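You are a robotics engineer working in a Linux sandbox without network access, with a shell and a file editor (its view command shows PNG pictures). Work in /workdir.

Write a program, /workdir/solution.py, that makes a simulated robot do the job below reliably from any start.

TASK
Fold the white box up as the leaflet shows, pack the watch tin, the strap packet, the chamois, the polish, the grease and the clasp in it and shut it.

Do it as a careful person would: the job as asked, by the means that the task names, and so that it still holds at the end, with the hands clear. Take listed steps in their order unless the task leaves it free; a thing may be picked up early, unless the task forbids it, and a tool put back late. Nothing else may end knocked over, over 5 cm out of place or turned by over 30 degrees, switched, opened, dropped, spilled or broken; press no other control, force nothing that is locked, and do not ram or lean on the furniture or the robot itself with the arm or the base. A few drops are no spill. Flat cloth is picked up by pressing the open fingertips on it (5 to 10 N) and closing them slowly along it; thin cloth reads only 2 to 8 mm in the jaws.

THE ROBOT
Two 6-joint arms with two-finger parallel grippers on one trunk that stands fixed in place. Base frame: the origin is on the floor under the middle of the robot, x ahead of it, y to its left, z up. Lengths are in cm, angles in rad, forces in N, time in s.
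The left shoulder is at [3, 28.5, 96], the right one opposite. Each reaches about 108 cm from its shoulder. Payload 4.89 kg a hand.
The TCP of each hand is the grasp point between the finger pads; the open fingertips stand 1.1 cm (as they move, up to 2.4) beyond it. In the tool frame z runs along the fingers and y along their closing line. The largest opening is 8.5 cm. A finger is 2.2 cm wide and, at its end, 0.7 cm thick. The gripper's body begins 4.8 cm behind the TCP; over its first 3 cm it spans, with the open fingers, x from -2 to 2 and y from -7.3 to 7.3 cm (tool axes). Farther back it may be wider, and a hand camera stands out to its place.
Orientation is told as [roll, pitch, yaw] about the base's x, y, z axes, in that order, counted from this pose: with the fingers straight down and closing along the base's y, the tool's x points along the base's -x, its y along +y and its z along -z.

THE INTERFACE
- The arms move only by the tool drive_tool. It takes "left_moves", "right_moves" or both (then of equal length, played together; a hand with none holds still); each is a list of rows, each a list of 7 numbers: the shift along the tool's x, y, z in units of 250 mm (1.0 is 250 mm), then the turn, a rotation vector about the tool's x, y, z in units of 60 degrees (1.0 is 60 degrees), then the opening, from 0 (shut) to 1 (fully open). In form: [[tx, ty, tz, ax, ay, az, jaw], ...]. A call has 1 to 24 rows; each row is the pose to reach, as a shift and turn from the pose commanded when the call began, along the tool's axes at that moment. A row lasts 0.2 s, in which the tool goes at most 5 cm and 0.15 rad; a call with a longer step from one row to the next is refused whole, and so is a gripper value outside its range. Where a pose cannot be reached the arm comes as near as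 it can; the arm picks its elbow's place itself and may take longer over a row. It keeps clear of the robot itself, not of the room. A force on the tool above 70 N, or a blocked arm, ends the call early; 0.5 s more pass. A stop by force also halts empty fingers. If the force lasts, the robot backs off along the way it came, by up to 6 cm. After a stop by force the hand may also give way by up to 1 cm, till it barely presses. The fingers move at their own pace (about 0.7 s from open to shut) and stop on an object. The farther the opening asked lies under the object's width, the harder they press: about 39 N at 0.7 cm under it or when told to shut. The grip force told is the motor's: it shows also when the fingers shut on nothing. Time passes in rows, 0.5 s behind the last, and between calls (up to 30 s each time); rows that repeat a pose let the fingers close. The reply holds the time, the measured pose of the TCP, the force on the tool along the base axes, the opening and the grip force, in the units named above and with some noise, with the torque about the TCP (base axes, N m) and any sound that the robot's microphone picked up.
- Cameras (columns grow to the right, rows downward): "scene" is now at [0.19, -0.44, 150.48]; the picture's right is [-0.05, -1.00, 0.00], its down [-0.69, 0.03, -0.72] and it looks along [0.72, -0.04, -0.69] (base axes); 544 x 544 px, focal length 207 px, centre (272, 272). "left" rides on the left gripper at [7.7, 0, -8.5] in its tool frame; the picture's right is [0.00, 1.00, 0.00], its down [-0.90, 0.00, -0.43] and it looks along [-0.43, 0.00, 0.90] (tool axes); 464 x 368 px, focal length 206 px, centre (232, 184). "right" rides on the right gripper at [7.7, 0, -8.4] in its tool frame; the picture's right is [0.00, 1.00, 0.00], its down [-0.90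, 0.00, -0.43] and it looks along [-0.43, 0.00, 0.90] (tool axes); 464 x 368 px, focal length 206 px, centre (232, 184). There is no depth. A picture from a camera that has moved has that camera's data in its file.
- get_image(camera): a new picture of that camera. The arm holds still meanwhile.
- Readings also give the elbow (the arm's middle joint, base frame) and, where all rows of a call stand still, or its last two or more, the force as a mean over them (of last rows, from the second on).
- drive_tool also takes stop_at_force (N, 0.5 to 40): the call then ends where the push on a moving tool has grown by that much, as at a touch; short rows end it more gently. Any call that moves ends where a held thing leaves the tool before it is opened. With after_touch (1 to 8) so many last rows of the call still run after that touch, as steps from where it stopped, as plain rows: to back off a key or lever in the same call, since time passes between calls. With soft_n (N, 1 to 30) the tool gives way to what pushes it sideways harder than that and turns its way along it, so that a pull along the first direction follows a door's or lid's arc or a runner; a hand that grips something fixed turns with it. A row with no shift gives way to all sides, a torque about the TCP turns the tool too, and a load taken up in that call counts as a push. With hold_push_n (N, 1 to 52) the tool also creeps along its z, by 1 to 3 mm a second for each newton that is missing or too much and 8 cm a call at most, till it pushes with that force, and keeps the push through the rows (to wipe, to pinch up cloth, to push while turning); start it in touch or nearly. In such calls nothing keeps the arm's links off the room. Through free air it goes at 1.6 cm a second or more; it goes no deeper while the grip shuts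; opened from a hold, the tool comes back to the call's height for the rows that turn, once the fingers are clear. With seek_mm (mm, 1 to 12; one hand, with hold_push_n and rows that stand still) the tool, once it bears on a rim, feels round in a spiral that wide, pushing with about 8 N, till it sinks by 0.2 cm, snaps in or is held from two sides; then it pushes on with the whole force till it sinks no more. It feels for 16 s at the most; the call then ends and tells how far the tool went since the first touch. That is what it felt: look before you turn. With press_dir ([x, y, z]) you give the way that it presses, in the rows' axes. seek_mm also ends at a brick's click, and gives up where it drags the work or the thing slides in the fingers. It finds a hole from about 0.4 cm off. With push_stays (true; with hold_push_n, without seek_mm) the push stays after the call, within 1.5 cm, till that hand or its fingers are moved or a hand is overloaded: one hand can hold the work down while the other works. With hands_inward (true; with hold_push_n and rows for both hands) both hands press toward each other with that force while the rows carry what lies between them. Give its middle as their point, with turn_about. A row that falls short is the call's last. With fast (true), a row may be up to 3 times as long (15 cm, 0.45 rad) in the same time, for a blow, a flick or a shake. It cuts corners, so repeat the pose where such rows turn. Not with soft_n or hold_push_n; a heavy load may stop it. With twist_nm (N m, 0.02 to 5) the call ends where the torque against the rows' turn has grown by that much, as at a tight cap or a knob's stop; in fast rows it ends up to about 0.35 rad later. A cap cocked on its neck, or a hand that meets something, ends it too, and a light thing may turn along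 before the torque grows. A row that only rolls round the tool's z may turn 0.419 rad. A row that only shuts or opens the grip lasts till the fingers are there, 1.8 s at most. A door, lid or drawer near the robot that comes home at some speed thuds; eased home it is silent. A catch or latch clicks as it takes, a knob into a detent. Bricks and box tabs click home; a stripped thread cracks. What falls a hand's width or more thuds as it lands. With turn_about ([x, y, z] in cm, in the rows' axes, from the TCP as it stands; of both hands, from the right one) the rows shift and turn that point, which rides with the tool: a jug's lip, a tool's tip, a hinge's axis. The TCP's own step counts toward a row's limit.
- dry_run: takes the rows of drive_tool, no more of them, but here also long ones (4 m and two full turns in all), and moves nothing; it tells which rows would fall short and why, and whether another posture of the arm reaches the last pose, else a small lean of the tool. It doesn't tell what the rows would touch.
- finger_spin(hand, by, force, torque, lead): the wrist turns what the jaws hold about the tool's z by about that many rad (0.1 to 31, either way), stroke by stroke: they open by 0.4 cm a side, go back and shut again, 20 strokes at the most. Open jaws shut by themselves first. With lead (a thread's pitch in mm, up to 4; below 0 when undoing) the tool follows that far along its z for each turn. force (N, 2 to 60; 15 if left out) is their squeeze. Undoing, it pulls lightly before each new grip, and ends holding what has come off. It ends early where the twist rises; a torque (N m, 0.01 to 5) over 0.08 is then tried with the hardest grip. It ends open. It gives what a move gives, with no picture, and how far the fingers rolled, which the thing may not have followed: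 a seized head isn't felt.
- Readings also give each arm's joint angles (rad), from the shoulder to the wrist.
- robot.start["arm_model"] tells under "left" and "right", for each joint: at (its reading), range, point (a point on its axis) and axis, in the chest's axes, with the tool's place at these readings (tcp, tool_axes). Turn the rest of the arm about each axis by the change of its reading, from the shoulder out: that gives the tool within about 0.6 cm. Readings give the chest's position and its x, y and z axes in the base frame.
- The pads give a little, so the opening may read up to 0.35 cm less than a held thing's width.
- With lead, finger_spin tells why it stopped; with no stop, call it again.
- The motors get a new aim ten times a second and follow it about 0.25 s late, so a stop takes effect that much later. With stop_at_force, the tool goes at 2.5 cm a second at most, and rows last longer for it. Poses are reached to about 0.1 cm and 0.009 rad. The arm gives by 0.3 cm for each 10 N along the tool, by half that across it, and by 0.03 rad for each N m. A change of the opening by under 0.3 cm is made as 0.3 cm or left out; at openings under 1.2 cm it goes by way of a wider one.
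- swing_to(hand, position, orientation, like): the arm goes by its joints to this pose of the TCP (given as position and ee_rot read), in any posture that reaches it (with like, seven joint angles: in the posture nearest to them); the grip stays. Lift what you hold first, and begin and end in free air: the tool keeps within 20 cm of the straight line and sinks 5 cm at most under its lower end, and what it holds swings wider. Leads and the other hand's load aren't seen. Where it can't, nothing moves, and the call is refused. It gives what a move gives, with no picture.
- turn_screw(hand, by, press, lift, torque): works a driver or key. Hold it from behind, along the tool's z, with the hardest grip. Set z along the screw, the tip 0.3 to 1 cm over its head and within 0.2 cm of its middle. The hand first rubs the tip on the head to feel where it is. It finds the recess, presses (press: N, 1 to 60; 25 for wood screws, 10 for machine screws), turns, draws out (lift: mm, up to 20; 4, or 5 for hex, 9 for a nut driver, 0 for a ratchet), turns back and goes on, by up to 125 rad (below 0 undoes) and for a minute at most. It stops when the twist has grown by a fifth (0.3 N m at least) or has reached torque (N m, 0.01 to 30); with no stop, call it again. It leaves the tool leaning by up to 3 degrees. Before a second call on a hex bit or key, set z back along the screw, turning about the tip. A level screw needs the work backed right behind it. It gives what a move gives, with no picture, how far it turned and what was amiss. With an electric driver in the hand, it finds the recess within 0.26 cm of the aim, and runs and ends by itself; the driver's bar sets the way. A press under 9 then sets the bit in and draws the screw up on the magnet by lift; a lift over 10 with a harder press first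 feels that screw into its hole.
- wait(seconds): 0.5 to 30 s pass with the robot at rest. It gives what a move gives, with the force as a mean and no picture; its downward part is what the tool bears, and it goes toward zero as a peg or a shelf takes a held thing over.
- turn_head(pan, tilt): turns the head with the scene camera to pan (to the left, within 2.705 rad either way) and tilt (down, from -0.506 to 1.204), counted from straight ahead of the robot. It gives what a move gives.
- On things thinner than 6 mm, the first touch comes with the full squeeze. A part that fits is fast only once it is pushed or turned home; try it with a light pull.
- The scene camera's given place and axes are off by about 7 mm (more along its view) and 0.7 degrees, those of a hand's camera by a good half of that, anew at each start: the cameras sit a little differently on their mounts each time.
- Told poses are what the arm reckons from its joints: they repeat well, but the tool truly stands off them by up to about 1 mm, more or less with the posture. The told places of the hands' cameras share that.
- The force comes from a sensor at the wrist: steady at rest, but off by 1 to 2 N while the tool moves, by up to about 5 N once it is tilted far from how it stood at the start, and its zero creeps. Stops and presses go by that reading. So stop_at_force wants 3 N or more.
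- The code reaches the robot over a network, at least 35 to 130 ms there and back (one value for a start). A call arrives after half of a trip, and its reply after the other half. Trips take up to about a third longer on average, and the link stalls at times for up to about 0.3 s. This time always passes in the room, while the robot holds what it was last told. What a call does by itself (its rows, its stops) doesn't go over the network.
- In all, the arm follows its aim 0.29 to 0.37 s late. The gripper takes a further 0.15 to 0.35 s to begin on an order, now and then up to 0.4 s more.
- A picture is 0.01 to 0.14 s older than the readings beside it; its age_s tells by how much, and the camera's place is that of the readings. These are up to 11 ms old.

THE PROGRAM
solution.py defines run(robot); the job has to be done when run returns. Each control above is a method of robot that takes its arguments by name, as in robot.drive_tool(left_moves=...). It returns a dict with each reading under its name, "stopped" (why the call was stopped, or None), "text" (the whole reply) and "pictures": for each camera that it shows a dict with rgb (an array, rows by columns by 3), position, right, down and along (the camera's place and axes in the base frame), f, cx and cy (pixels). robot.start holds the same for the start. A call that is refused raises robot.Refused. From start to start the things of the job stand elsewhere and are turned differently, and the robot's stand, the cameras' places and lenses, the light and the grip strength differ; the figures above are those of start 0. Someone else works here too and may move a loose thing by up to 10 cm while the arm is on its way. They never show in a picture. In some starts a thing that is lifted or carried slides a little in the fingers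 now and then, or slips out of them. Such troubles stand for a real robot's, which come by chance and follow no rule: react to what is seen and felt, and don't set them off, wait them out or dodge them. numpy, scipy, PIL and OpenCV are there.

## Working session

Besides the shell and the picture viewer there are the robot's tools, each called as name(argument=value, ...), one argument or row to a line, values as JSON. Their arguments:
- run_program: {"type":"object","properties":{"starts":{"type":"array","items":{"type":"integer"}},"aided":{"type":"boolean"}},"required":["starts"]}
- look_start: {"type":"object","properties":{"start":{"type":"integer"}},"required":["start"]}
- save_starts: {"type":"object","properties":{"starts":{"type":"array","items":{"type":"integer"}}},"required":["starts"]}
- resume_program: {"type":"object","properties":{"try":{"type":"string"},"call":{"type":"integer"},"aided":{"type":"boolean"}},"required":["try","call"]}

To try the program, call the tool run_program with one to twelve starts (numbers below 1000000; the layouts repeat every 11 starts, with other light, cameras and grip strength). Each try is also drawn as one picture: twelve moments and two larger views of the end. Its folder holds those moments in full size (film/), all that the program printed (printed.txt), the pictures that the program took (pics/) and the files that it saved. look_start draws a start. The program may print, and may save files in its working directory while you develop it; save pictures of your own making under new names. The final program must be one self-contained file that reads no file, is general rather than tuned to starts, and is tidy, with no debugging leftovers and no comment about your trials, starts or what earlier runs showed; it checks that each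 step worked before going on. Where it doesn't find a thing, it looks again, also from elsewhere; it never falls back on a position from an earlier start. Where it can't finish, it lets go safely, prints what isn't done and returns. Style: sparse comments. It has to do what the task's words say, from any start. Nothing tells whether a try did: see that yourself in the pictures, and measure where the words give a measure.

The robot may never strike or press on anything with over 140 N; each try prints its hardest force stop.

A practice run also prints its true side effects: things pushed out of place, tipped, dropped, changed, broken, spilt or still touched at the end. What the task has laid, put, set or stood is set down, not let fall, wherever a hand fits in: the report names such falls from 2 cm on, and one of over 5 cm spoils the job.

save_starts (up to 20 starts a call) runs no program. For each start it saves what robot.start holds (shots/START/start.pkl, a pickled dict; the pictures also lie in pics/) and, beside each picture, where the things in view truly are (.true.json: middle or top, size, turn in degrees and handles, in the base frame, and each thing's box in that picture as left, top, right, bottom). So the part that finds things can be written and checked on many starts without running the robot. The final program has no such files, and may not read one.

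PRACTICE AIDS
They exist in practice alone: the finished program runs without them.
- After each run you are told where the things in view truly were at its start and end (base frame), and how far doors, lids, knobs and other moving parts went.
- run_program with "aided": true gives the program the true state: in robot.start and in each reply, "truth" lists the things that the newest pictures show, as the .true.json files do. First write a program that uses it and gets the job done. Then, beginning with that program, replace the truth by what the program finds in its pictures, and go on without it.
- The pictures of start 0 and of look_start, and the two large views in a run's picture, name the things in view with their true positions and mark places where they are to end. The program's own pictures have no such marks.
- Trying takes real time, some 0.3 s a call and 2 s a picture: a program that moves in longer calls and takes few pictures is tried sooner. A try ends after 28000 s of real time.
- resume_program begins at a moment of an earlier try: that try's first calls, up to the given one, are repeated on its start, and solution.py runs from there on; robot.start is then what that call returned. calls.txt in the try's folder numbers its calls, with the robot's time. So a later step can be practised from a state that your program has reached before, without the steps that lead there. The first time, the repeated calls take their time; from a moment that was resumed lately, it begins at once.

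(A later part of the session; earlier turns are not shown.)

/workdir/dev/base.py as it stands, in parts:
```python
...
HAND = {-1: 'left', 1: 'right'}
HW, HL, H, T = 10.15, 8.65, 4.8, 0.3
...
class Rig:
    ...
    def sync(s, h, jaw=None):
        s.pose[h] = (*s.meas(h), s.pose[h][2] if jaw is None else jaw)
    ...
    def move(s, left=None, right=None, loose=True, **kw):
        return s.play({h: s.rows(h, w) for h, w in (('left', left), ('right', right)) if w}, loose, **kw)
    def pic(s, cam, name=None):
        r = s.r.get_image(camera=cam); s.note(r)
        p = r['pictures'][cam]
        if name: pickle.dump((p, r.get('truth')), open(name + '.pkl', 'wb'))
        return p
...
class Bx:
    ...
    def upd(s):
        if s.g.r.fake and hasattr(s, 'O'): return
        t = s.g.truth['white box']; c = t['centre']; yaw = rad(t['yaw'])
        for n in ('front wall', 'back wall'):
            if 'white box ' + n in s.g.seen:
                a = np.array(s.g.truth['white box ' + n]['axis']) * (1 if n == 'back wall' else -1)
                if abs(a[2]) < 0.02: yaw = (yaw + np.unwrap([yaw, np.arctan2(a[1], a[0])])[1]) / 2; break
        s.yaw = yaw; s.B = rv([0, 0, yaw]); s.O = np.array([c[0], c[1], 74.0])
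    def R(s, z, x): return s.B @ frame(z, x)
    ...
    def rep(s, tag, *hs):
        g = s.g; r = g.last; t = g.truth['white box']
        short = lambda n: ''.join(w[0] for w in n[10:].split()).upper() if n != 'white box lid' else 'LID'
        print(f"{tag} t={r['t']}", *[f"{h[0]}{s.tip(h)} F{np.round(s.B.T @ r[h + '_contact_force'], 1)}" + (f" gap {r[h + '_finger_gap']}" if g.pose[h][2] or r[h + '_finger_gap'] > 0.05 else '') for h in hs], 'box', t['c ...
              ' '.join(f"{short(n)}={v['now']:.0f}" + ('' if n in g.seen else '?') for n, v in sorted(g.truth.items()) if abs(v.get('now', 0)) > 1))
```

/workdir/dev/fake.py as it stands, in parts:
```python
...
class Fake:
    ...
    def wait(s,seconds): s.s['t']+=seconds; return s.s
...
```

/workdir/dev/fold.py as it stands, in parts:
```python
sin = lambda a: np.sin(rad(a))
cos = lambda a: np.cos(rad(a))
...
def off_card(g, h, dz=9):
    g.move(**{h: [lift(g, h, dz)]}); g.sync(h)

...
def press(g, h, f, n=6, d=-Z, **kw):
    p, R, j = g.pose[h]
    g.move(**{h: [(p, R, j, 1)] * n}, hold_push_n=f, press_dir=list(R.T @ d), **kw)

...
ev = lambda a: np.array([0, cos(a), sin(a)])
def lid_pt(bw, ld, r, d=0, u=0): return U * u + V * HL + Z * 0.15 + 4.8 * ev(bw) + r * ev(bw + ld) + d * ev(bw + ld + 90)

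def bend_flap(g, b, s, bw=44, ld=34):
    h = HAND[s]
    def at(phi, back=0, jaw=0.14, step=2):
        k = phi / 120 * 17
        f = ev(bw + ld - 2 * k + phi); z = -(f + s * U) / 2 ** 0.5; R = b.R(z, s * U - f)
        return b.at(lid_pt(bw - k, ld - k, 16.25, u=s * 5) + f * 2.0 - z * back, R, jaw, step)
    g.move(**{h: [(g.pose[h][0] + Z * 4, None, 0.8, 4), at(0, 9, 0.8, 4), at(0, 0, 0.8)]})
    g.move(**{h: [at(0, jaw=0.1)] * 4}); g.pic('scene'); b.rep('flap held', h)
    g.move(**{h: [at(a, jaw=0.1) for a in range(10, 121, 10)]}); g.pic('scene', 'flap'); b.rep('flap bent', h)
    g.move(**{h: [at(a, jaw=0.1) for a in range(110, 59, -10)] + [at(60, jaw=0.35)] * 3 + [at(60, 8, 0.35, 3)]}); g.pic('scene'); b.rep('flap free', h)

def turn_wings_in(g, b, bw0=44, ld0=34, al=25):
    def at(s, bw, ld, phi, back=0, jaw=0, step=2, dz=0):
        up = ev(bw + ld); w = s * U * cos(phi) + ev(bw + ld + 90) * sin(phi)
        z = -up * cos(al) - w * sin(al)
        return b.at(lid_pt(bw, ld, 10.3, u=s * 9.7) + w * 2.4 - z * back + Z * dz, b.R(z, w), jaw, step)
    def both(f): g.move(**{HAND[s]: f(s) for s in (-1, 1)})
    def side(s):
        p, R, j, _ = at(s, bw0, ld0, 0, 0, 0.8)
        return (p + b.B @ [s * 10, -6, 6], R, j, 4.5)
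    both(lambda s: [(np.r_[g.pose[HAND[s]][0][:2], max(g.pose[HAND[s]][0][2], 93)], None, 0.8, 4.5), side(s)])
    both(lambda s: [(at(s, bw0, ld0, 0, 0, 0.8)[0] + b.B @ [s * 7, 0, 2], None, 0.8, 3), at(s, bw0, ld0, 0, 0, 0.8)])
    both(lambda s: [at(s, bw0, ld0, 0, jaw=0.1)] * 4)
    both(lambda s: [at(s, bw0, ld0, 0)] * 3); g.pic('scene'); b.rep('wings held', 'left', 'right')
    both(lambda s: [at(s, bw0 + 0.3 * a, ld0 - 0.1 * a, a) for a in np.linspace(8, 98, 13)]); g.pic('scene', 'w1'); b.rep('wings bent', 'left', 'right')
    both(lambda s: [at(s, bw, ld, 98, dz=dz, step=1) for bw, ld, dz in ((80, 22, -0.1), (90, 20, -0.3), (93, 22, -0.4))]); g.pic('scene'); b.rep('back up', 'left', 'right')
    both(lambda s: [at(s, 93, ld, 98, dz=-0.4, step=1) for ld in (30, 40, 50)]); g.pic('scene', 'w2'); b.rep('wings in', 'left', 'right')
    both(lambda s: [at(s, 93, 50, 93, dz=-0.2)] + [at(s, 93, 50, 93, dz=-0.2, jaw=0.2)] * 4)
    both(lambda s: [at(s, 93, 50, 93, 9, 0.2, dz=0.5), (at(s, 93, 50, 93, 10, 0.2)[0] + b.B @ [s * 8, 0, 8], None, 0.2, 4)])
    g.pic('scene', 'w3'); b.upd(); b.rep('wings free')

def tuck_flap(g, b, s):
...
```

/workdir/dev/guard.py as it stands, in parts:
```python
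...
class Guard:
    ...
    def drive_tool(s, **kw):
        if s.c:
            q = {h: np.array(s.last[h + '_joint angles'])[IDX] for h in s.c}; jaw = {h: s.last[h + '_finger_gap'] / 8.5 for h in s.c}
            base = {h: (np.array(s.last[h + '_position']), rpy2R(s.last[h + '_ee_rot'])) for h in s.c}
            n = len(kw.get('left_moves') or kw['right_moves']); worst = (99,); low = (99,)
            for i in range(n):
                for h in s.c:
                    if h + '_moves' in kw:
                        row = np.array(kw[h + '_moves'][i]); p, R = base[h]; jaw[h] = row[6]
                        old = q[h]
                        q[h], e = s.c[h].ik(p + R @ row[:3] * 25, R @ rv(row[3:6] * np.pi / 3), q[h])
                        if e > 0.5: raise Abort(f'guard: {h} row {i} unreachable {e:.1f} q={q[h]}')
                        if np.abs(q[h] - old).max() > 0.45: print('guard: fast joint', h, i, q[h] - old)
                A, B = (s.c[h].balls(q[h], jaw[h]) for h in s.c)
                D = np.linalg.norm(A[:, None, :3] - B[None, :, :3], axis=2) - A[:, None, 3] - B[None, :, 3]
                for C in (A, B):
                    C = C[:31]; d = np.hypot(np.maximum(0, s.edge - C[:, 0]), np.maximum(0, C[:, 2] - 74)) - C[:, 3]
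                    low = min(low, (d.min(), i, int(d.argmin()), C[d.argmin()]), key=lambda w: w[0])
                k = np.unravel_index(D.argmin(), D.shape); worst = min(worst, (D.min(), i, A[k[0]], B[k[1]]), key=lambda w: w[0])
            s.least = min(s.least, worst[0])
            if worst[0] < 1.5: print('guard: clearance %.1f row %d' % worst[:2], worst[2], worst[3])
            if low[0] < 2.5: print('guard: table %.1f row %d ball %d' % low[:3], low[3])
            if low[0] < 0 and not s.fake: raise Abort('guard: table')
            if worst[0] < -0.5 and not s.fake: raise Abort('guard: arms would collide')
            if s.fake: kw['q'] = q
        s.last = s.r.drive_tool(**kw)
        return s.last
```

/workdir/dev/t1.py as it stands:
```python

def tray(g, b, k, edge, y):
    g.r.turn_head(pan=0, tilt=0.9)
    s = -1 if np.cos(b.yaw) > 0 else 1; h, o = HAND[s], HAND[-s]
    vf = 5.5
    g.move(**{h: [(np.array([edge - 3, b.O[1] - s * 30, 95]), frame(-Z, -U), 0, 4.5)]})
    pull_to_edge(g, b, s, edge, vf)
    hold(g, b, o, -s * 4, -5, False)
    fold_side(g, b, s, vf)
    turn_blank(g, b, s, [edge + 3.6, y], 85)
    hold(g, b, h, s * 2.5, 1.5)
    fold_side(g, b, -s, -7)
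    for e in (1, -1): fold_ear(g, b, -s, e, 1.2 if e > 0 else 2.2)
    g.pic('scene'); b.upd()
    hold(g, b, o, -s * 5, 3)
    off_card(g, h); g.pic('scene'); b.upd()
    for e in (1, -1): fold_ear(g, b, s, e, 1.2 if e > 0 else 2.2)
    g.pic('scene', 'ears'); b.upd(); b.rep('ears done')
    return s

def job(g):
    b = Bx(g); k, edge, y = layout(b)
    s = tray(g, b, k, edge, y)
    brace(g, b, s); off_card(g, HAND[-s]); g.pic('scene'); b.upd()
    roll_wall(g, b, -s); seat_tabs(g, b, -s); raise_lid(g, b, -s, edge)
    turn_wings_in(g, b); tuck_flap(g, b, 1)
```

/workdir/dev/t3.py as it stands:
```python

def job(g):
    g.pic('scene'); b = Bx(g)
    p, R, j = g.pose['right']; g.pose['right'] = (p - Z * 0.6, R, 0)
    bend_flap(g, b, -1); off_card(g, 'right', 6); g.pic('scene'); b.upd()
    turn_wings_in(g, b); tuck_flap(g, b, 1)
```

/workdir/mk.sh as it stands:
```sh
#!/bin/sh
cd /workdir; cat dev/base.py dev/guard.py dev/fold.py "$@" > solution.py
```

```bash
cd /workdir; python3 - <<'E'
s=open('dev/fold.py').read()
a=s.index("def bend_flap"); e=s.index("def turn_wings_in")
s=s[:a]+'''def bend_flap(g, b, s, bw=44, ld=34):
    h = HAND[s]
    def at(phi, k=0, back=0, jaw=0.1, step=2):
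        f = ev(bw + ld - 2 * k + phi); z = -(f + s * U) / 2 ** 0.5; R = b.R(z, s * U - f)
        return b.at(lid_pt(bw - k, ld - k, 16.25, u=s * 5) + f * 2.0 - z * back, R, jaw, step)
    g.move(**{h: [(g.pose[h][0] + Z * 4, None, 0.8, 4), at(0, 0, 9, 0.8, 4), at(0, 0, 0, 0.8)]})
    g.move(**{h: [at(0)] * 4})
    g.move(**{h: [at(a, a / 7.6) for a in range(10, 131, 10)]}); g.pic('scene', 'flap'); b.rep('flap bent', h)
    g.move(**{h: [at(a, (a - 80) / 3) for a in range(120, 59, -10)] + [at(60, -7, jaw=0.45)] * 3 + [at(60, -4, 8, 0.45, 3)]}); g.pic('scene'); b.rep('flap free', h)

'''+s[e:]
open('dev/fold.py','w').write(s)
s=open('dev/base.py').read()
s=s.replace("for n, v in sorted(g.truth.items()) if abs(v.get('now', 0)) > 1))","for n, v in sorted(g.truth.items()) if abs(v.get('now', 0)) > 1 and (abs(v['now'] - 90) > 2.5 or 'lid' in n or 'back wall' in n)))")
open('dev/base.py','w').write(s)
E
sed -i 's/if low\[0\] < 2.5/if low[0] < 2.0/' dev/guard.py
./mk.sh dev/t1.py; python3 dev/fake.py 1 | grep "^==\|guard\|ABORT\|Error\|^t " | cut -c1-100; ./mk.sh dev/t3.py
```

```text
== start 1
guard: table -0.8 row 12 ball 18 [73.24 20.   77.37  4.2 ]
guard: table 0.5 row 0 ball 18 [72.2  20.03 78.7   4.2 ]
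t 255.5 calls 101
```

resume_program(
  try="029_start1",
  call=115,
  aided=true,
)

```text
start 1: the program ran to its end; ended at 218 s after 3 calls; force stops 0; side effects: post box roll is still touched; picture: runs/032_start1/film.png
truly, at the start (base frame, cm): white box middle [79.3, -3.1, 74.1], turned -17.0 degrees; watch tin middle [102.9, -35.8, 75.1], turned 122.0 degrees; white box inside top [79.4, -2.9, 74.3], turned -17.0 degrees; strap packet middle [63.5, -35.0, 74.9], turned -87.0 degrees; chamois middle [91.0, 44.4, 74.8], turned -1.0 degrees; polish middle [84.2, -29.7, 74.9], turned -79.0 degrees; grease middle [97.3, 32.4, 74.9], turned -74.0 degrees; clasp middle [81.0, 41.1, 74.8], turned 172.0 degrees; white box left lid wing middle [74.6, 21.2, 74.1], turned to 0.0 degrees (shut 90.0, open 0.0); white box left front ear middle [64.1, -10.2, 74.1], turned to -0.0 degrees (shut 90.0, open 0.0); white box inner wall middle [74.5, -18.9, 74.1], turned to -0.0 degrees (shut 90.0, open 0.0); white box left back ear middle [70.5, 11.1, 74.1], turned to 0.0 degrees (shut 90.0, open 0.0); white box wall top middle [75.3, -16.3, 74.1], turned to -0.0 degrees (shut 90.0, open 0.0); white box front wall middle [76.1, -13.7, 74.1], turned to -0.0 degrees (shut 90.0, open 0.0); white box lid middle [85.6, 17.6, 74.1], turned to 0.0 degrees (shut 90.0, open 0.0); white box lid flap middle [88.5, 27.3, 74.1], turned to 0.0 degrees (shut 90.0, open 0.0)
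truly, at the end (base frame, cm): white box middle [70.5, -4.4, 74.1], turned -91.0 degrees; watch tin middle [102.9, -35.8, 75.1], turned 122.0 degrees; white box inside top [70.7, -4.4, 74.3], turned -91.0 degrees; strap packet middle [63.5, -35.0, 74.9], turned -87.0 degrees; chamois middle [91.0, 44.4, 74.8], turned -1.0 degrees; polish middle [84.2, -29.7, 74.9], turned -79.0 degrees; grease middle [97.3, 32.4, 74.9], turned -74.0 degrees; white box wall top middle [62.2, -4.3, 78.9], turned to 94.7 degrees (shut 90.0, open 0.0); white box front wall middle [61.9, -4.3, 76.6], turned to 89.7 degrees (shut 90.0, open 0.0); white box inner wall middle [62.6, -4.3, 76.5], turned to 84.4 degrees (shut 90.0, open 0.0); white box lid flap middle [86.3, -4.6, 95.4], turned to 0.0 degrees (shut 90.0, open 0.0); white box left lid wing middle [84.5, 7.0, 85.8], turned to 1.5 degrees (shut 90.0, open 0.0); white box left side middle [70.7, 5.7, 76.6], turned to 91.6 degrees (shut 90.0, open 0.0); white box lid middle [84.3, -4.6, 85.5], turned to 34.0 degrees (shut 90.0, open 0.0); white box right side middle [70.4, -14.6, 76.6], turned to 89.8 degrees (shut 90.0, open 0.0); white box left back ear middle [79.0, 2.9, 76.5], turned to 89.4 degrees (shut 90.0, open 0.0)
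truly, parts that move: white box left lid wing turns from 90 (shut) to 0 (open) degrees: 0 at the start, 0 to 1.5 on the way, 1.5 at the end; white box left front ear turns from 90 (shut) to 0 (open) degrees: -0 at the start, -0 to -0 on the way, -0 at the end; white box inner wall turns from 90 (shut) to 0 (open) degrees: -0 at the start, -0 to 84.5 on the way, 84.4 at the end; white box left back ear turns from 90 (shut) to 0 (open) degrees: 0 at the start, 0 to 89.4 on the way, 89.4 at the end; white box wall top turns from 90 (shut) to 0 (open) degrees: -0 at the start, -0 to 94.7 on the way, 94.7 at the end; white box front wall turns from 90 (shut) to 0 (open) degrees: -0 at the start, -0 to 89.7 on the way, 89.7 at the end; white box lid turns from 90 (shut) to 0 (open) degrees: 0 at the start, 0 to 34 on the way, 34 at the end; white box lid flap turns from 90 (shut) to 0 (open) degrees: 0 at the start, 0 to 0 on the way, 0 at the end
guard: table -0.7 row 12 ball 18 [73.42 19.53 77.47  4.2 ]
ABORT guard: table
```

```bash
cd /workdir; sed -i 's/at(a, a \/ 7.6) for a in range(10, 131, 10)/at(a, a \/ 7) for a in range(10, 121, 10)/; s/at(a, (a - 80) \/ 3) for a in range(120, 59, -10)/at(a, (a - 77) \/ 2.4) for a in range(110, 59, -10)/' dev/fold.py
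./mk.sh dev/t1.py; python3 dev/fake.py 1 | grep "^==\|guard\|ABORT\|Error\|^t " | cut -c1-100; ./mk.sh dev/t3.py
```

```text
== start 1
t 254.9 calls 101
```

resume_program(
  try="029_start1",
  call=115,
  aided=true,
)

```text
start 1: the program ran to its end; ended at 280 s after 45 calls; force stops 0; side effects: none; picture: runs/033_start1/film.png
truly, at the start (base frame, cm): white box middle [79.3, -3.1, 74.1], turned -17.0 degrees; watch tin middle [102.9, -35.8, 75.1], turned 122.0 degrees; white box inside top [79.4, -2.9, 74.3], turned -17.0 degrees; strap packet middle [63.5, -35.0, 74.9], turned -87.0 degrees; chamois middle [91.0, 44.4, 74.8], turned -1.0 degrees; polish middle [84.2, -29.7, 74.9], turned -79.0 degrees; grease middle [97.3, 32.4, 74.9], turned -74.0 degrees; clasp middle [81.0, 41.1, 74.8], turned 172.0 degrees; white box left lid wing middle [74.6, 21.2, 74.1], turned to 0.0 degrees (shut 90.0, open 0.0); white box left front ear middle [64.1, -10.2, 74.1], turned to -0.0 degrees (shut 90.0, open 0.0); white box inner wall middle [74.5, -18.9, 74.1], turned to -0.0 degrees (shut 90.0, open 0.0); white box left back ear middle [70.5, 11.1, 74.1], turned to 0.0 degrees (shut 90.0, open 0.0); white box wall top middle [75.3, -16.3, 74.1], turned to -0.0 degrees (shut 90.0, open 0.0); white box front wall middle [76.1, -13.7, 74.1], turned to -0.0 degrees (shut 90.0, open 0.0); white box lid middle [85.6, 17.6, 74.1], turned to 0.0 degrees (shut 90.0, open 0.0); white box lid flap middle [88.5, 27.3, 74.1], turned to 0.0 degrees (shut 90.0, open 0.0)
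truly, at the end (base frame, cm): white box middle [70.5, -4.4, 74.1], turned -91.0 degrees; watch tin middle [102.9, -35.8, 75.1], turned 122.0 degrees; white box inside top [70.7, -4.4, 74.3], turned -91.0 degrees; strap packet middle [63.5, -35.0, 74.9], turned -87.0 degrees; polish middle [84.2, -29.7, 74.9], turned -79.0 degrees; grease middle [97.3, 32.4, 74.9], turned -74.0 degrees; white box lid middle [88.1, -4.6, 83.0], turned to 30.6 degrees (shut 90.0, open 0.0); white box lid flap middle [92.0, -4.7, 91.7], turned to 51.2 degrees (shut 90.0, open 0.0); white box wall top middle [62.2, -4.3, 78.9], turned to 94.7 degrees (shut 90.0, open 0.0); white box inner wall middle [62.6, -4.3, 76.5], turned to 84.4 degrees (shut 90.0, open 0.0); white box front wall middle [61.9, -4.3, 76.6], turned to 89.4 degrees (shut 90.0, open 0.0); white box right front ear middle [62.1, -11.5, 76.6], turned to 89.6 degrees (shut 90.0, open 0.0); white box left lid wing middle [88.4, 6.9, 83.3], turned to 1.5 degrees (shut 90.0, open 0.0); white box right side middle [70.4, -14.5, 76.6], turned to 89.8 degrees (shut 90.0, open 0.0); white box back wall middle [81.4, -4.5, 75.2], turned to 25.6 degrees (shut 90.0, open 0.0); white box left back ear middle [79.0, 2.9, 76.5], turned to 89.4 degrees (shut 90.0, open 0.0)
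truly, parts that move: white box left lid wing turns from 90 (shut) to 0 (open) degrees: 0 at the start, 0 to 1.5 on the way, 1.5 at the end; white box left front ear turns from 90 (shut) to 0 (open) degrees: -0 at the start, -0 to -0 on the way, -0 at the end; white box inner wall turns from 90 (shut) to 0 (open) degrees: -0 at the start, -0 to 84.5 on the way, 84.4 at the end; white box left back ear turns from 90 (shut) to 0 (open) degrees: 0 at the start, 0 to 89.4 on the way, 89.4 at the end; white box wall top turns from 90 (shut) to 0 (open) degrees: -0 at the start, -0 to 94.7 on the way, 94.7 at the end; white box front wall turns from 90 (shut) to 0 (open) degrees: -0 at the start, -0 to 89.7 on the way, 89.4 at the end; white box lid turns from 90 (shut) to 0 (open) degrees: 0 at the start, 0 to 42.5 on the way, 30.6 at the end; white box lid flap turns from 90 (shut) to 0 (open) degrees: 0 at the start, 0 to 102.2 on the way, 51.2 at the end
flap bent t=220.6 l[-5.04 22.82 14.1 ] F[-1.   4.4  3.8] gap 0.91 box [70.5, -4.4, 74.1] -91.0  IW=84 LLW=2 LID=39 LF=102 WT=95
(left the tool)
flap free t=225.6 l[-10.64   6.63  24.24] F[-0.5  3.4  1.3] gap 3.81 box [70.5, -4.4, 74.1] -91.0  IW=84 LLW=2 LID=42? LF=51 WT=95
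wings held t=236.9 l[-12.19  14.19  13.57] F[ 0.6  0.2 -0.3] r[12.09 14.2  13.67] F[-0.7 -0.   0.8] box [70.5, -4.4, 74.1] -91.0  BW=26 IW=84? LLW=2 LID=31 LF=51 WT=95?
wings bent t=240.5 l[-9.48  6.28 14.72] F[-0.9  1.3  1.7] r[ 9.35  6.29 14.79] F[ 0.3 -1.6 -0.8] box [70.5, -4.4, 74.1] -91.0  BW=26 IW=84? LLW=2 LID=31 LF=51 WT=95?
back up t=242.7 l[-9.42  1.86 12.87] F[-1.9  2.2  1.7] r[ 9.38  1.9  12.99] F[-0.4 -2.2 -0.4] box [70.5, -4.4, 74.1] -91.0  BW=26? IW=84 LLW=2 LID=31? LF=51? WT=95
wings in t=245.1 l[-9.39 -1.33  8.88] F[-3.1  3.4  2.6] r[ 9.35 -1.28  8.95] F[-0.7 -3.3  0. ] box [70.5, -4.4, 74.1] -91.0  BW=26 IW=84 LLW=2 LID=31? LF=51? WT=95
wings free t=249.6 box [70.5, -4.4, 74.1] -91.0  BW=26? IW=84 LLW=2 LID=31? LF=51? WT=95
backed t=256.6 l[-1.08  9.53  3.5 ] F[0.4 1.2 0.3] box [70.5, -4.4, 74.1] -91.0  BW=26 IW=84? LLW=2 LID=31 LF=51 WT=95?
tuck (62, 75) t=263.1 r[ 2.41 -4.9  11.03] F[ 0.5 -0.2  0.3] gap 5.47 l[-1.1   9.55  3.5 ] F[ 0.9  1.5 -0.1] box [70.5, -4.4, 74.1] -91.0  BW=26 IW=84 LLW=2 LID=31 LF=51? WT=95
tuck (70, 102) t=265.0 r[ 2.48 -4.48  8.61] F[ 0.  -0.8 -0.2] gap 5.47 l[-1.09  9.55  3.49] F[ 1.1  1.4 -0.1] box [70.5, -4.4, 74.1] -91.0  BW=26 IW=84 LLW=2? LID=31 LF=51? WT=95
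tuck (79, 103) t=266.6 r[ 2.48 -4.84  6.53] F[-0.1 -1.4 -0.2] gap 5.47 l[-1.1   9.55  3.5 ] F[1.1 1.5 0. ] box [70.5, -4.4, 74.1] -91.0  BW=26 IW=84 LLW=2? LID=31 LF=51? WT=95
tucked t=268.2 r[ 2.47 -5.27 11.1 ] F[-0.1 -1.6 -0.4] l[-1.09  9.55  3.49] F[ 1.1  1.6 -0.2] box [70.5, -4.4, 74.1] -91.0  BW=26 IW=84 LLW=2 LID=31 LF=51? WT=95
pressed t=273.3 r[ 2.49 -5.21  2.12] F[ 0.  -0.7  0.3] l[-1.1   9.55  3.5 ] F[ 1.   1.5 -0.1] box [70.5, -4.4, 74.1] -91.0  BW=26 IW=84 LLW=2? LID=31 LF=51? WT=95
released t=274.5 box [70.5, -4.4, 74.1] -91.0  BW=26 IW=84 LLW=2 LID=31 LF=51? WT=95
end t=279.9 box [70.5, -4.4, 74.1] -91.0  BW=26 IW=84 LLW=2 LID=31 LF=51 WT=95
```

```bash
cd /workdir; python3 - <<'E'
s=open('dev/fold.py').read()
s=s.replace("def at(phi, k=0, back=0, jaw=0.1, step=2):","def at(phi, k=0, back=0, jaw=0, step=2):")
s=s.replace("    g.move(**{h: [at(0)] * 4})\n","    g.move(**{h: [at(0, jaw=0.1)] * 4 + [at(0)] * 3})\n")
open('dev/fold.py','w').write(s)
E
./mk.sh dev/t3.py
```

```text
(no output)
```

resume_program(
  try="029_start1",
  call=115,
  aided=true,
)

```text
start 1: the program ran to its end; ended at 281 s after 44 calls; force stops 0; side effects: none; picture: runs/034_start1/film.png
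truly, at the start (base frame, cm): white box middle [79.3, -3.1, 74.1], turned -17.0 degrees; watch tin middle [102.9, -35.8, 75.1], turned 122.0 degrees; white box inside top [79.4, -2.9, 74.3], turned -17.0 degrees; strap packet middle [63.5, -35.0, 74.9], turned -87.0 degrees; chamois middle [91.0, 44.4, 74.8], turned -1.0 degrees; polish middle [84.2, -29.7, 74.9], turned -79.0 degrees; grease middle [97.3, 32.4, 74.9], turned -74.0 degrees; clasp middle [81.0, 41.1, 74.8], turned 172.0 degrees; white box left lid wing middle [74.6, 21.2, 74.1], turned to 0.0 degrees (shut 90.0, open 0.0); white box left front ear middle [64.1, -10.2, 74.1], turned to -0.0 degrees (shut 90.0, open 0.0); white box inner wall middle [74.5, -18.9, 74.1], turned to -0.0 degrees (shut 90.0, open 0.0); white box left back ear middle [70.5, 11.1, 74.1], turned to 0.0 degrees (shut 90.0, open 0.0); white box wall top middle [75.3, -16.3, 74.1], turned to -0.0 degrees (shut 90.0, open 0.0); white box front wall middle [76.1, -13.7, 74.1], turned to -0.0 degrees (shut 90.0, open 0.0); white box lid middle [85.6, 17.6, 74.1], turned to 0.0 degrees (shut 90.0, open 0.0); white box lid flap middle [88.5, 27.3, 74.1], turned to 0.0 degrees (shut 90.0, open 0.0)
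truly, at the end (base frame, cm): white box middle [69.3, -4.7, 74.1], turned -97.0 degrees; watch tin middle [102.9, -35.8, 75.1], turned 122.0 degrees; white box inside top [69.5, -4.8, 74.3], turned -97.0 degrees; strap packet middle [63.5, -35.0, 74.9], turned -87.0 degrees; polish middle [84.2, -29.7, 74.9], turned -79.0 degrees; grease middle [97.3, 32.4, 74.9], turned -74.0 degrees; white box wall top middle [61.1, -3.7, 78.9], turned to 94.5 degrees (shut 90.0, open 0.0); white box left lid wing middle [86.0, 4.0, 84.9], turned to 54.2 degrees (shut 90.0, open 0.0); white box lid middle [85.8, -6.9, 83.9], turned to 29.2 degrees (shut 90.0, open 0.0); white box lid flap middle [88.6, -7.2, 92.7], turned to 59.7 degrees (shut 90.0, open 0.0); white box inner wall middle [61.4, -3.7, 76.5], turned to 84.6 degrees (shut 90.0, open 0.0); white box front wall middle [60.7, -3.6, 76.6], turned to 89.4 degrees (shut 90.0, open 0.0); white box right front ear middle [60.1, -10.8, 76.6], turned to 89.6 degrees (shut 90.0, open 0.0); white box right side middle [68.0, -14.8, 76.6], turned to 89.7 degrees (shut 90.0, open 0.0); white box left back ear middle [78.6, 1.6, 76.6], turned to 89.3 degrees (shut 90.0, open 0.0); white box back wall middle [80.0, -6.1, 75.4], turned to 32.3 degrees (shut 90.0, open 0.0)
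truly, parts that move: white box left lid wing turns from 90 (shut) to 0 (open) degrees: 0 at the start, 0 to 97.5 on the way, 54.2 at the end; white box left front ear turns from 90 (shut) to 0 (open) degrees: -0 at the start, -0 to -0 on the way, -0 at the end; white box inner wall turns from 90 (shut) to 0 (open) degrees: -0 at the start, -0 to 84.6 on the way, 84.6 at the end; white box left back ear turns from 90 (shut) to 0 (open) degrees: 0 at the start, 0 to 125.2 on the way, 89.3 at the end; white box wall top turns from 90 (shut) to 0 (open) degrees: -0 at the start, -0 to 94.7 on the way, 94.5 at the end; white box front wall turns from 90 (shut) to 0 (open) degrees: -0 at the start, -0 to 89.7 on the way, 89.4 at the end; white box lid turns from 90 (shut) to 0 (open) degrees: 0 at the start, 0 to 57.8 on the way, 29.2 at the end; white box lid flap turns from 90 (shut) to 0 (open) degrees: 0 at the start, -0.1 to 117.8 on the way, 59.7 at the end
flap bent t=221.7 l[-5.02 22.76 14.02] F[-1.4  2.5  2. ] gap 0.32 box [70.6, -4.4, 74.1] -91.0  IW=84 LLW=2 LID=25 LF=118 WT=95
flap free t=226.1 l[-10.66   6.64  24.12] F[-0.4  3.1  1.2] gap 3.81 box [70.6, -4.4, 74.1] -91.0  IW=84 LLW=2 LID=34 LF=60 WT=95
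wings held t=237.5 l[-12.19  14.23  13.53] F[ 1.   0.2 -0.1] gap 0.29 r[12.1  14.22 13.63] F[-1.1  0.1  0. ] gap 0.29 box [70.4, -4.3, 74.2] -91.0  BW=44 IW=84? LID=34 LF=60 WT=95?
wings bent t=241.2 l[-9.44  6.34 14.62] F[-0.8  1.4  1.6] gap 0.32 r[ 9.43  6.33 14.66] F[-0.6 -1.6 -1.6] gap 0.32 box [69.3, -4.4, 74.4] -91.0 2 BW=56 IW=84? LLW=97 LID=40 LF=60 RLW=97 WT=95?
back up t=243.6 l[-9.42  1.9  12.86] F[-1.7  2.9  4.6] gap 0.29 r[ 9.41  1.91 12.92] F[ 1.  -1.5  0.7] gap 0.32 box [68.3, -4.4, 74.1] -91.0  BW=65 IW=84? LLW=98 LID=50 LF=60 RLW=98 WT=95?
wings in t=246.0 l[-9.45 -0.93 10.39] F[-4.5 16.2 39.6] gap 0.35 r[ 9.43 -0.89 10.39] F[-0.3  8.3 36.1] gap 0.35 box [68.6, -4.4, 74.1] -91.0  BW=65? IW=84? LBE=125 LLW=96 LID=58 LF=60 RBE=142 RLW=96 WT=95
wings free t=250.5 box [68.6, -4.1, 74.1] -91.0  BW=65? IW=85 LLW=55 LID=58? LF=60? RLW=55 WT=94
backed t=257.4 l[-1.07  9.66  3.4 ] F[0.6 1.1 0.9] box [69.3, -4.7, 74.1] -97.0  BW=32 IW=85 LLW=54 LID=29 LF=60? RLW=55 WT=94?
tuck (62, 75) t=264.0 r[ 2.54 -4.88 10.93] F[ 0.2 -0.4  0.7] gap 5.47 l[-1.07  9.67  3.37] F[ 0.7  0.9 -0.2] box [69.3, -4.7, 74.1] -97.0  BW=32 IW=85 LLW=54 LID=29 LF=60? RLW=55? WT=94
tuck (70, 102) t=265.6 r[ 2.51 -4.45  8.47] F[ 0.5 -0.8  0.2] gap 5.47 l[-1.08  9.66  3.38] F[0.5 0.8 0. ] box [69.3, -4.7, 74.1] -97.0  BW=32 IW=85 LLW=54 LID=29 LF=60? RLW=55? WT=94
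tuck (79, 103) t=267.3 r[ 2.54 -4.75  6.48] F[ 0.1 -1.   0.2] gap 5.47 l[-1.07  9.66  3.38] F[ 0.5  1.  -0.2] box [69.3, -4.7, 74.1] -97.0  BW=32 IW=85 LLW=54 LID=29 LF=60? RLW=55? WT=94
tucked t=268.9 r[ 2.51 -5.22 10.99] F[ 0.3 -1.5 -0.8] l[-1.07  9.66  3.38] F[ 0.3  1.1 -0.1] box [69.3, -4.7, 74.1] -97.0  BW=32 IW=85 LLW=54 LID=29 LF=60? RLW=55? WT=94
pressed t=274.3 r[ 2.5  -5.13  1.96] F[ 0.2 -0.5  0.4] l[-1.08  9.66  3.38] F[ 0.7  1.1 -0.1] box [69.3, -4.7, 74.1] -97.0  BW=32 IW=85 LLW=54 LID=29 LF=60? RLW=55? WT=94
released t=275.5 box [69.3, -4.7, 74.1] -97.0  BW=32 IW=85 LLW=54 LID=29 LF=60? RLW=55? WT=94
end t=280.8 box [69.3, -4.7, 74.1] -97.0  BW=32 IW=85 LLW=54 LID=29 LF=60 RLW=55? WT=94
```

```bash
cd /workdir; python3 - <<'E'
s=open('dev/fold.py').read()
a=s.index("def turn_wings_in"); e=s.index("LAY = {")
s=s[:a]+'''def fold_wings(g, b, bw=44, ld=34):
    up, inn = ev(bw + ld), ev(bw + ld + 90)
    def both(f): g.move(**{HAND[s]: f(s) for s in (-1, 1)})
    def at(s, phi, jaw=0, back=0, out=0, step=2):
        w = s * U * cos(phi) + inn * sin(phi); z = -up * cos(25) - w * sin(25)
        return b.at(lid_pt(bw, ld, 10.3, u=s * (9.7 + out)) + w * 2.4 - z * back, b.R(z, w), jaw, step)
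    def over(s, u, d0, d1, step=1, r=8.5):
        R = b.R(-up * cos(40) - s * U * sin(40), s * U)
        return b.at(lid_pt(bw, ld, r, (d0 + d1) / 2, s * u), R, (d1 - d0) / 8.5, step, off=(-1.1, 0))
    def side(s):
        p, R, j, _ = at(s, 0, 0.8)
        return (p + b.B @ [s * 10, -6, 6], R, j, 4.5)
    both(lambda s: [(np.r_[g.pose[HAND[s]][0][:2], max(g.pose[HAND[s]][0][2], 93)], None, 0.8, 4.5), side(s)])
    both(lambda s: [at(s, 0, 0.8, 2, 6, 3), at(s, 0, 0.8)] + [at(s, 0, 0.1)] * 4 + [at(s, 0)] * 3); g.pic('scene'); b.rep('wings held', 'left', 'right')
    both(lambda s: [at(s, a) for a in np.linspace(8, 108, 14)]); g.pic('scene', 'w1'); b.rep('wings bent', 'left', 'right')
    both(lambda s: [at(s, a) for a in np.linspace(100, 58, 6)] + [at(s, 58, 0.3)] * 3 + [at(s, 58, 0.3, 6, step=3), over(s, 16, -0.5, 2.45, 3, 14), over(s, 13, -0.5, 2.45, 3)])
    g.pic('scene', 'w2'); b.rep('wings free', 'left', 'right')
    both(lambda s: [over(s, 9.7, -0.5, 2.45, 0.7), over(s, 7.6, -0.2, 2.45, 0.7)]); g.pic('scene'); b.rep('wings 130', 'left', 'right')
    both(lambda s: [over(s, 7.0, -0.2, 1.7), over(s, 6.6, -0.2, 1.0)] + [over(s, 6.4, -0.15, 0.3)] * 5); g.pic('scene', 'w3'); b.rep('wings flat', 'left', 'right')
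    both(lambda s: [over(s, u, -0.3, d) for u, d in ((6.5, 1.2), (7, 2.2), (8, 3), (9, 3.4), (10, 3.4))] + [over(s, 13, -0.5, 3.4), over(s, 18, -0.5, 3.4, 3, 14)])
    g.pic('scene', 'w4'); b.upd(); b.rep('wings done')

def shut_lid(g, b, s):
    h, o = HAND[s], HAND[-s]; u = -s * 8.3
    def push(bw, ld, gap=0, roll=0, r=7, back=0, lean=42, out=0, step=1.2):
        y = ev(-roll); n = ev(90 - roll); R = b.R(-n * cos(lean) + s * U * sin(lean), -s * U)
        P = lid_pt(bw, ld, r, -0.15 - back, u - s * out)
        return b.at(P + y * (gap / 2 + 0.75 * np.clip((180 - bw - ld - roll) / 30, 0, 1)), R, gap / 8.5, step, off=(1.1, 0))
    def corner(ld, back=0, dv=0):
        P = lid_pt(90, ld, 7, -0.15 - back); Q = np.array([0, HL + 0.2 + dv, 3.3 + back]); d = Q - P
        return push(90, ld, np.linalg.norm(d), np.degrees(np.arctan2(-d[2], d[1])), back=back)
    pitch = lambda a: b.R(-Z * cos(a) + V * sin(a), -V)
    R = pitch(62)
    g.move(**{h: [b.at([s * 8, -12, 16], R, 0), b.at([-s * 2, -8.2, 9], R, 0), b.at([-s * 2, -8.2, 5.6], R, 0, 1.5, off=(1.1, 0))],
              o: [push(35, 25, back=2, out=9, r=12, step=4.5), push(35, 25, back=2, out=4, step=3), push(35, 25, back=2)]})
    press(g, h, 25, 7, push_stays=True); g.pic('scene'); b.rep('top held', h, o)
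    g.move(**{o: [push(bw, ld, roll=rl) for bw, ld, rl in ((40, 25, 0), (55, 25, 0), (70, 25, 0), (82, 24, 0), (91, 24, 0))]}); g.pic('scene', 's1'); b.rep('back up', o, h)
    g.move(**{o: [push(91, ld, gap, rl) for ld, gap, rl in ((26, 2, 8), (28, 4, 16), (30, 6, 24), (36, 8, 30), (45, 8.4, 33), (55, 8.2, 35))] + [corner(65)] * 2}); g.pic('scene', 's2'); b.rep('wings in', o, h)
    def flap(ld, phi, below=1.0, dv=0, step=0.6):
        tip = lid_pt(90, ld, 16.25, u=u * 0.75) + 4.3 * ev(90 + ld + phi)
        return b.at([tip[0], tip[1] - 0.25 + dv, max(5.35, tip[2] - below)], pitch(8), 0, step, off=(-1.1, 0))
    p = g.pose[h][0]
    g.move(**{h: [(p + b.B @ [0, -0.3, 1.3], R, 0, 1), (p + b.B @ [0, -5, 2], R, 0, 2), flap(65, 60, dv=-3, step=2), flap(65, 55, dv=-0.5)]}); g.sync(h); g.pic('scene', 's3'); b.rep('at flap', o, h)
    g.move(**{h: [flap(65, a) for a in range(60, 106, 9)]}); g.pic('scene', 's4'); b.rep('flap in', o, h)
    seq = (68, 71, 74, 77, 80, 82)
    g.move(**{h: [b.at([u * 0.75, -7.35, z], pitch(8), 0, 2, off=(-1.1, 0)) for z in (6.0, 5.5, 5.35, 5.35, 5.35, 5.35)], o: [corner(a) for a in seq]}); g.pic('scene', 's5'); b.rep('tucked', o, h)
    g.move(**{h: [b.at([u * 0.75, -9.5, 6], pitch(8), 0, 1), b.at([u * 0.5, -9.5, 10], pitch(8), 0, 2), b.at([0, -6.3, 9.5], pitch(8), 0, 2), b.at([0, -6.3, 5.6], pitch(8), 0, 0.6)]})
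    press(g, h, 15); g.pic('scene', 's6'); b.rep('pressed', h, o)
    g.move(**{o: [corner(82, 0.5, 0.5), (corner(82, 4, 1)[0] + b.B @ [-s * 12, 0, 6], None, None, 4)]})
    off_card(g, h, 10); g.pic('scene'); b.rep('released')
    g.wait(5); g.pic('scene', 'end'); g.pic(h, 'end2'); b.rep('end')

'''+s[e:]
open('dev/fold.py','w').write(s)
for f in ('dev/t1.py','dev/t3.py'):
    t=open(f).read().replace("turn_wings_in(g, b); tuck_flap(g, b, 1)","fold_wings(g, b); shut_lid(g, b, 1)"); open(f,'w').write(t)
E
./mk.sh dev/t1.py; python3 dev/fake.py 1 9 | grep -A1 "^==\|guard\|ABORT\|Error\|^t " | cut -c1-100; ./mk.sh dev/t3.py
```

```text
== start 1
pulled t=9.7 r[-0.85  0.74  0.5 ] F[0. 0. 0.] box [79.3, -3.1, 74.1] -17.0  
--
t 266.8 calls 100
== start 9
pulled t=8.9 l[0.3 1.1 0.5] F[0. 0. 0.] box [79.4, -11.5, 74.1] 161.0  
--
guard: table 1.4 row 9 ball 29 [59.6  21.13 78.36  3.  ]
side top t=54.5 l[-7.11  1.5   0.88] F[0. 0. 0.] box [79.4, -11.5, 74.1] 161.0  
--
t 266.8 calls 100
```

resume_program(
  try="029_start1",
  call=115,
  aided=true,
)

```text
start 1: the program ran to its end; ended at 255 s after 23 calls; force stops 0; side effects: post box lid is still touched; post box right dust is still touched; picture: runs/035_start1/film.png
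truly, at the start (base frame, cm): white box middle [79.3, -3.1, 74.1], turned -17.0 degrees; watch tin middle [102.9, -35.8, 75.1], turned 122.0 degrees; white box inside top [79.4, -2.9, 74.3], turned -17.0 degrees; strap packet middle [63.5, -35.0, 74.9], turned -87.0 degrees; chamois middle [91.0, 44.4, 74.8], turned -1.0 degrees; polish middle [84.2, -29.7, 74.9], turned -79.0 degrees; grease middle [97.3, 32.4, 74.9], turned -74.0 degrees; clasp middle [81.0, 41.1, 74.8], turned 172.0 degrees; white box left lid wing middle [74.6, 21.2, 74.1], turned to 0.0 degrees (shut 90.0, open 0.0); white box left front ear middle [64.1, -10.2, 74.1], turned to -0.0 degrees (shut 90.0, open 0.0); white box inner wall middle [74.5, -18.9, 74.1], turned to -0.0 degrees (shut 90.0, open 0.0); white box left back ear middle [70.5, 11.1, 74.1], turned to 0.0 degrees (shut 90.0, open 0.0); white box wall top middle [75.3, -16.3, 74.1], turned to -0.0 degrees (shut 90.0, open 0.0); white box front wall middle [76.1, -13.7, 74.1], turned to -0.0 degrees (shut 90.0, open 0.0); white box lid middle [85.6, 17.6, 74.1], turned to 0.0 degrees (shut 90.0, open 0.0); white box lid flap middle [88.5, 27.3, 74.1], turned to 0.0 degrees (shut 90.0, open 0.0)
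truly, at the end (base frame, cm): white box middle [73.2, -16.7, 76.5], turned -94.0 degrees; watch tin middle [102.9, -35.8, 75.1], turned 122.0 degrees; white box inside top [73.4, -16.7, 76.7], turned -94.0 degrees; strap packet middle [63.5, -35.0, 74.9], turned -87.0 degrees; chamois middle [91.0, 44.4, 74.8], turned -1.0 degrees; polish middle [84.2, -29.7, 74.9], turned -79.0 degrees; grease middle [97.3, 32.4, 74.9], turned -74.0 degrees; clasp middle [81.0, 41.1, 74.8], turned 172.0 degrees; white box right lid wing middle [83.8, -25.6, 91.3], turned to 122.6 degrees (shut 90.0, open 0.0); white box lid middle [85.9, -17.1, 90.4], turned to 26.8 degrees (shut 90.0, open 0.0); white box lid flap middle [86.2, -16.7, 100.0], turned to 46.3 degrees (shut 90.0, open 0.0); white box right back ear middle [80.2, -24.5, 81.1], turned to 90.6 degrees (shut 90.0, open 0.0); white box back wall middle [83.1, -17.3, 80.4], turned to 40.3 degrees (shut 90.0, open 0.0); white box right side middle [71.9, -26.7, 79.3], turned to 89.8 degrees (shut 90.0, open 0.0); white box left lid wing middle [85.3, -6.2, 90.5], turned to 54.4 degrees (shut 90.0, open 0.0); white box left back ear middle [81.4, -9.8, 80.4], turned to 89.0 degrees (shut 90.0, open 0.0)
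truly, parts that move: white box left lid wing turns from 90 (shut) to 0 (open) degrees: 0 at the start, 0 to 108.6 on the way, 54.4 at the end; white box left front ear turns from 90 (shut) to 0 (open) degrees: -0 at the start, -0 to -0 on the way, -0 at the end; white box inner wall turns from 90 (shut) to 0 (open) degrees: -0 at the start, -0 to 84.5 on the way, 84.4 at the end; white box left back ear turns from 90 (shut) to 0 (open) degrees: 0 at the start, 0 to 89.4 on the way, 89 at the end; white box wall top turns from 90 (shut) to 0 (open) degrees: -0 at the start, -0 to 94.7 on the way, 94.7 at the end; white box front wall turns from 90 (shut) to 0 (open) degrees: -0 at the start, -0 to 89.7 on the way, 89.4 at the end; white box lid turns from 90 (shut) to 0 (open) degrees: 0 at the start, 0 to 38.4 on the way, 26.8 at the end; white box lid flap turns from 90 (shut) to 0 (open) degrees: 0 at the start, -0.1 to 117.6 on the way, 46.3 at the end
flap bent t=221.5 l[-5.08 22.76 14.04] F[-1.4  2.8  2. ] gap 0.32 box [70.6, -4.4, 74.1] -91.0  IW=84 LLW=2 LID=25 LF=118 WT=95
flap free t=226.1 l[-10.64   6.68  24.12] F[-0.5  3.4  1.4] gap 3.81 box [70.6, -4.4, 74.1] -91.0  IW=84 LLW=2 LID=34 LF=60 WT=95
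wings held t=235.8 l[-12.2   14.24  13.52] F[-1.2 -0.  -0.5] gap 0.29 r[12.07 14.27 13.73] F[0.9 0.  0.3] gap 0.29 box [70.5, -4.4, 74.2] -91.0  BW=44 IW=84? LID=34 LF=60 WT=95?
wings bent t=239.4 l[-9.12 12.01 14.02] F[-3.7  0.7  0.1] gap 0.29 r[ 8.91 12.05 14.21] F[ 3.  -1.8 -0.2] gap 0.32 box [70.5, -4.1, 74.2] -91.0  BW=44 IW=84? LLW=109 LID=34 LF=46 RLW=107 WT=95?
wings free t=246.8 l[-13.97  12.78  11.25] F[0.3 1.4 1. ] gap 3.01 r[13.8  12.82 11.41] F[-0.3 -0.3  1.3] gap 3.01 box [70.4, -4.1, 74.1] -91.0  BW=43? IW=84? LLW=54 LID=35 LF=46 RLW=53 WT=95?
wings 130 t=249.9 l[-8.57 12.66 11.26] F[-2.2  1.2 -0.2] gap 2.59 r[ 8.4  12.66 11.49] F[ 1.8 -1.2  1.1] gap 2.69 box [70.6, -5.9, 74.1] -93.0  BW=40 IW=84? LLW=92 LID=38 LF=46 RLW=143 WT=95?
wings flat t=252.1 l[-8.21 13.69 10.8 ] F[-21.4  -2.3  -0.4] gap 0.0 r[ 8.07 14.   11.62] F[21.4  2.3  6. ] gap 0.91 box [70.3, -7.1, 74.4] -91.0 2 BW=38 IW=84? LLW=95 LID=38 LF=46 RLW=172 WT=95?
wings done t=255.2 box [73.2, -16.7, 76.5] -94.0 13 BW=40 IW=84? LLW=54 LID=27 LF=46 RLW=123 WT=95?
ABORT guard: left row 3 unreachable 2.9 q=[ 0.11  1.44  0.03  1.42  0.85 -1.5 ]
```

```bash
cd /workdir; python3 - <<'E'
s=open('dev/fold.py').read()
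a=s.index("def fold_wings"); e=s.index("def shut_lid")
s=s[:a]+'''def fold_wings(g, b, bw=44, ld=34, al=44):
    up, inn = ev(bw + ld), ev(bw + ld + 90)
    def both(f): g.move(**{HAND[s]: f(s) for s in (-1, 1)})
    def at(s, phi, jaw=0, back=0, step=2):
        w = s * U * cos(phi) + inn * sin(phi); z = -up * cos(al) - w * sin(al)
        return b.at(lid_pt(bw, ld, 8, u=s * 9.7) + w * 1.9 - z * back, b.R(z, w), jaw, step)
    def over(s, u, d0, d1, step=1, r=8.5):
        return b.at(lid_pt(bw, ld, r, (d0 + d1) / 2, s * u), at(s, 0)[1], (d1 - d0) / 8.5, step, off=(-1.1, 0))
    def side(s):
        p, R, j, _ = at(s, 0, 0.8)
        return (p + b.B @ [s * 10, -6, 8], R, j, 4.5)
    both(lambda s: [(np.r_[g.pose[HAND[s]][0][:2], max(g.pose[HAND[s]][0][2], 93)], None, 0.8, 4.5), side(s)])
    both(lambda s: [at(s, 0, 0.8, 7, 3), at(s, 0, 0.8)] + [at(s, 0, 0.1)] * 4 + [at(s, 0)] * 3); g.pic('scene'); b.rep('wings held', 'left', 'right')
    for s in (-1, 1):
        h = HAND[s]
        g.move(**{h: [at(s, a) for a in np.linspace(8, 108, 14)]}); g.pic('scene', 'w1'); b.rep('wing bent', 'left', 'right')
        g.move(**{h: [at(s, a) for a in np.linspace(100, 58, 6)] + [at(s, 58, 0.3)] * 3 + [at(s, 58, 0.3, 6, step=3), over(s, 16, -0.5, 2.45, 3, 12), over(s, 13, -0.5, 2.45, 3)]})
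        g.move(**{h: [over(s, 9.7, -0.5, 2.45, 0.7), over(s, 7.6, -0.2, 2.45, 0.7)]}); g.pic('scene'); b.rep('wing 130', 'left', 'right')
        g.move(**{h: [over(s, 7.0, -0.2, 1.7), over(s, 6.6, -0.2, 1.0)] + [over(s, 6.4, 0.1, 0.1)] * 5}); g.pic('scene', 'w3'); b.rep('wing flat', 'left', 'right')
    for s in (1, -1):
        g.move(**{HAND[s]: [over(s, u, -0.3, d) for u, d in ((6.4, 1.4), (6.4, 1.4), (6.5, 2.6), (6.7, 3.6), (7, 4.6), (7.5, 5), (10, 5))] + [over(s, 13, -0.5, 5), over(s, 18, -0.5, 5, 3, 14)]})
        g.pic('scene', 'w4'); b.rep('wing free')
    b.upd()

'''+s[e:]
open('dev/fold.py','w').write(s)
E
./mk.sh dev/t1.py; python3 dev/fake.py 1 9 | grep -A1 "^==\|guard\|ABORT\|Error\|^t " | cut -c1-100; ./mk.sh dev/t3.py
```

```text
== start 1
pulled t=9.7 r[-0.85  0.74  0.5 ] F[0. 0. 0.] box [79.3, -3.1, 74.1] -17.0  
--
t 285.4 calls 106
== start 9
pulled t=8.9 l[0.3 1.1 0.5] F[0. 0. 0.] box [79.4, -11.5, 74.1] 161.0  
--
guard: table 1.4 row 9 ball 29 [59.6  21.13 78.36  3.  ]
side top t=54.5 l[-7.11  1.5   0.88] F[0. 0. 0.] box [79.4, -11.5, 74.1] 161.0  
--
t 285.4 calls 106
```

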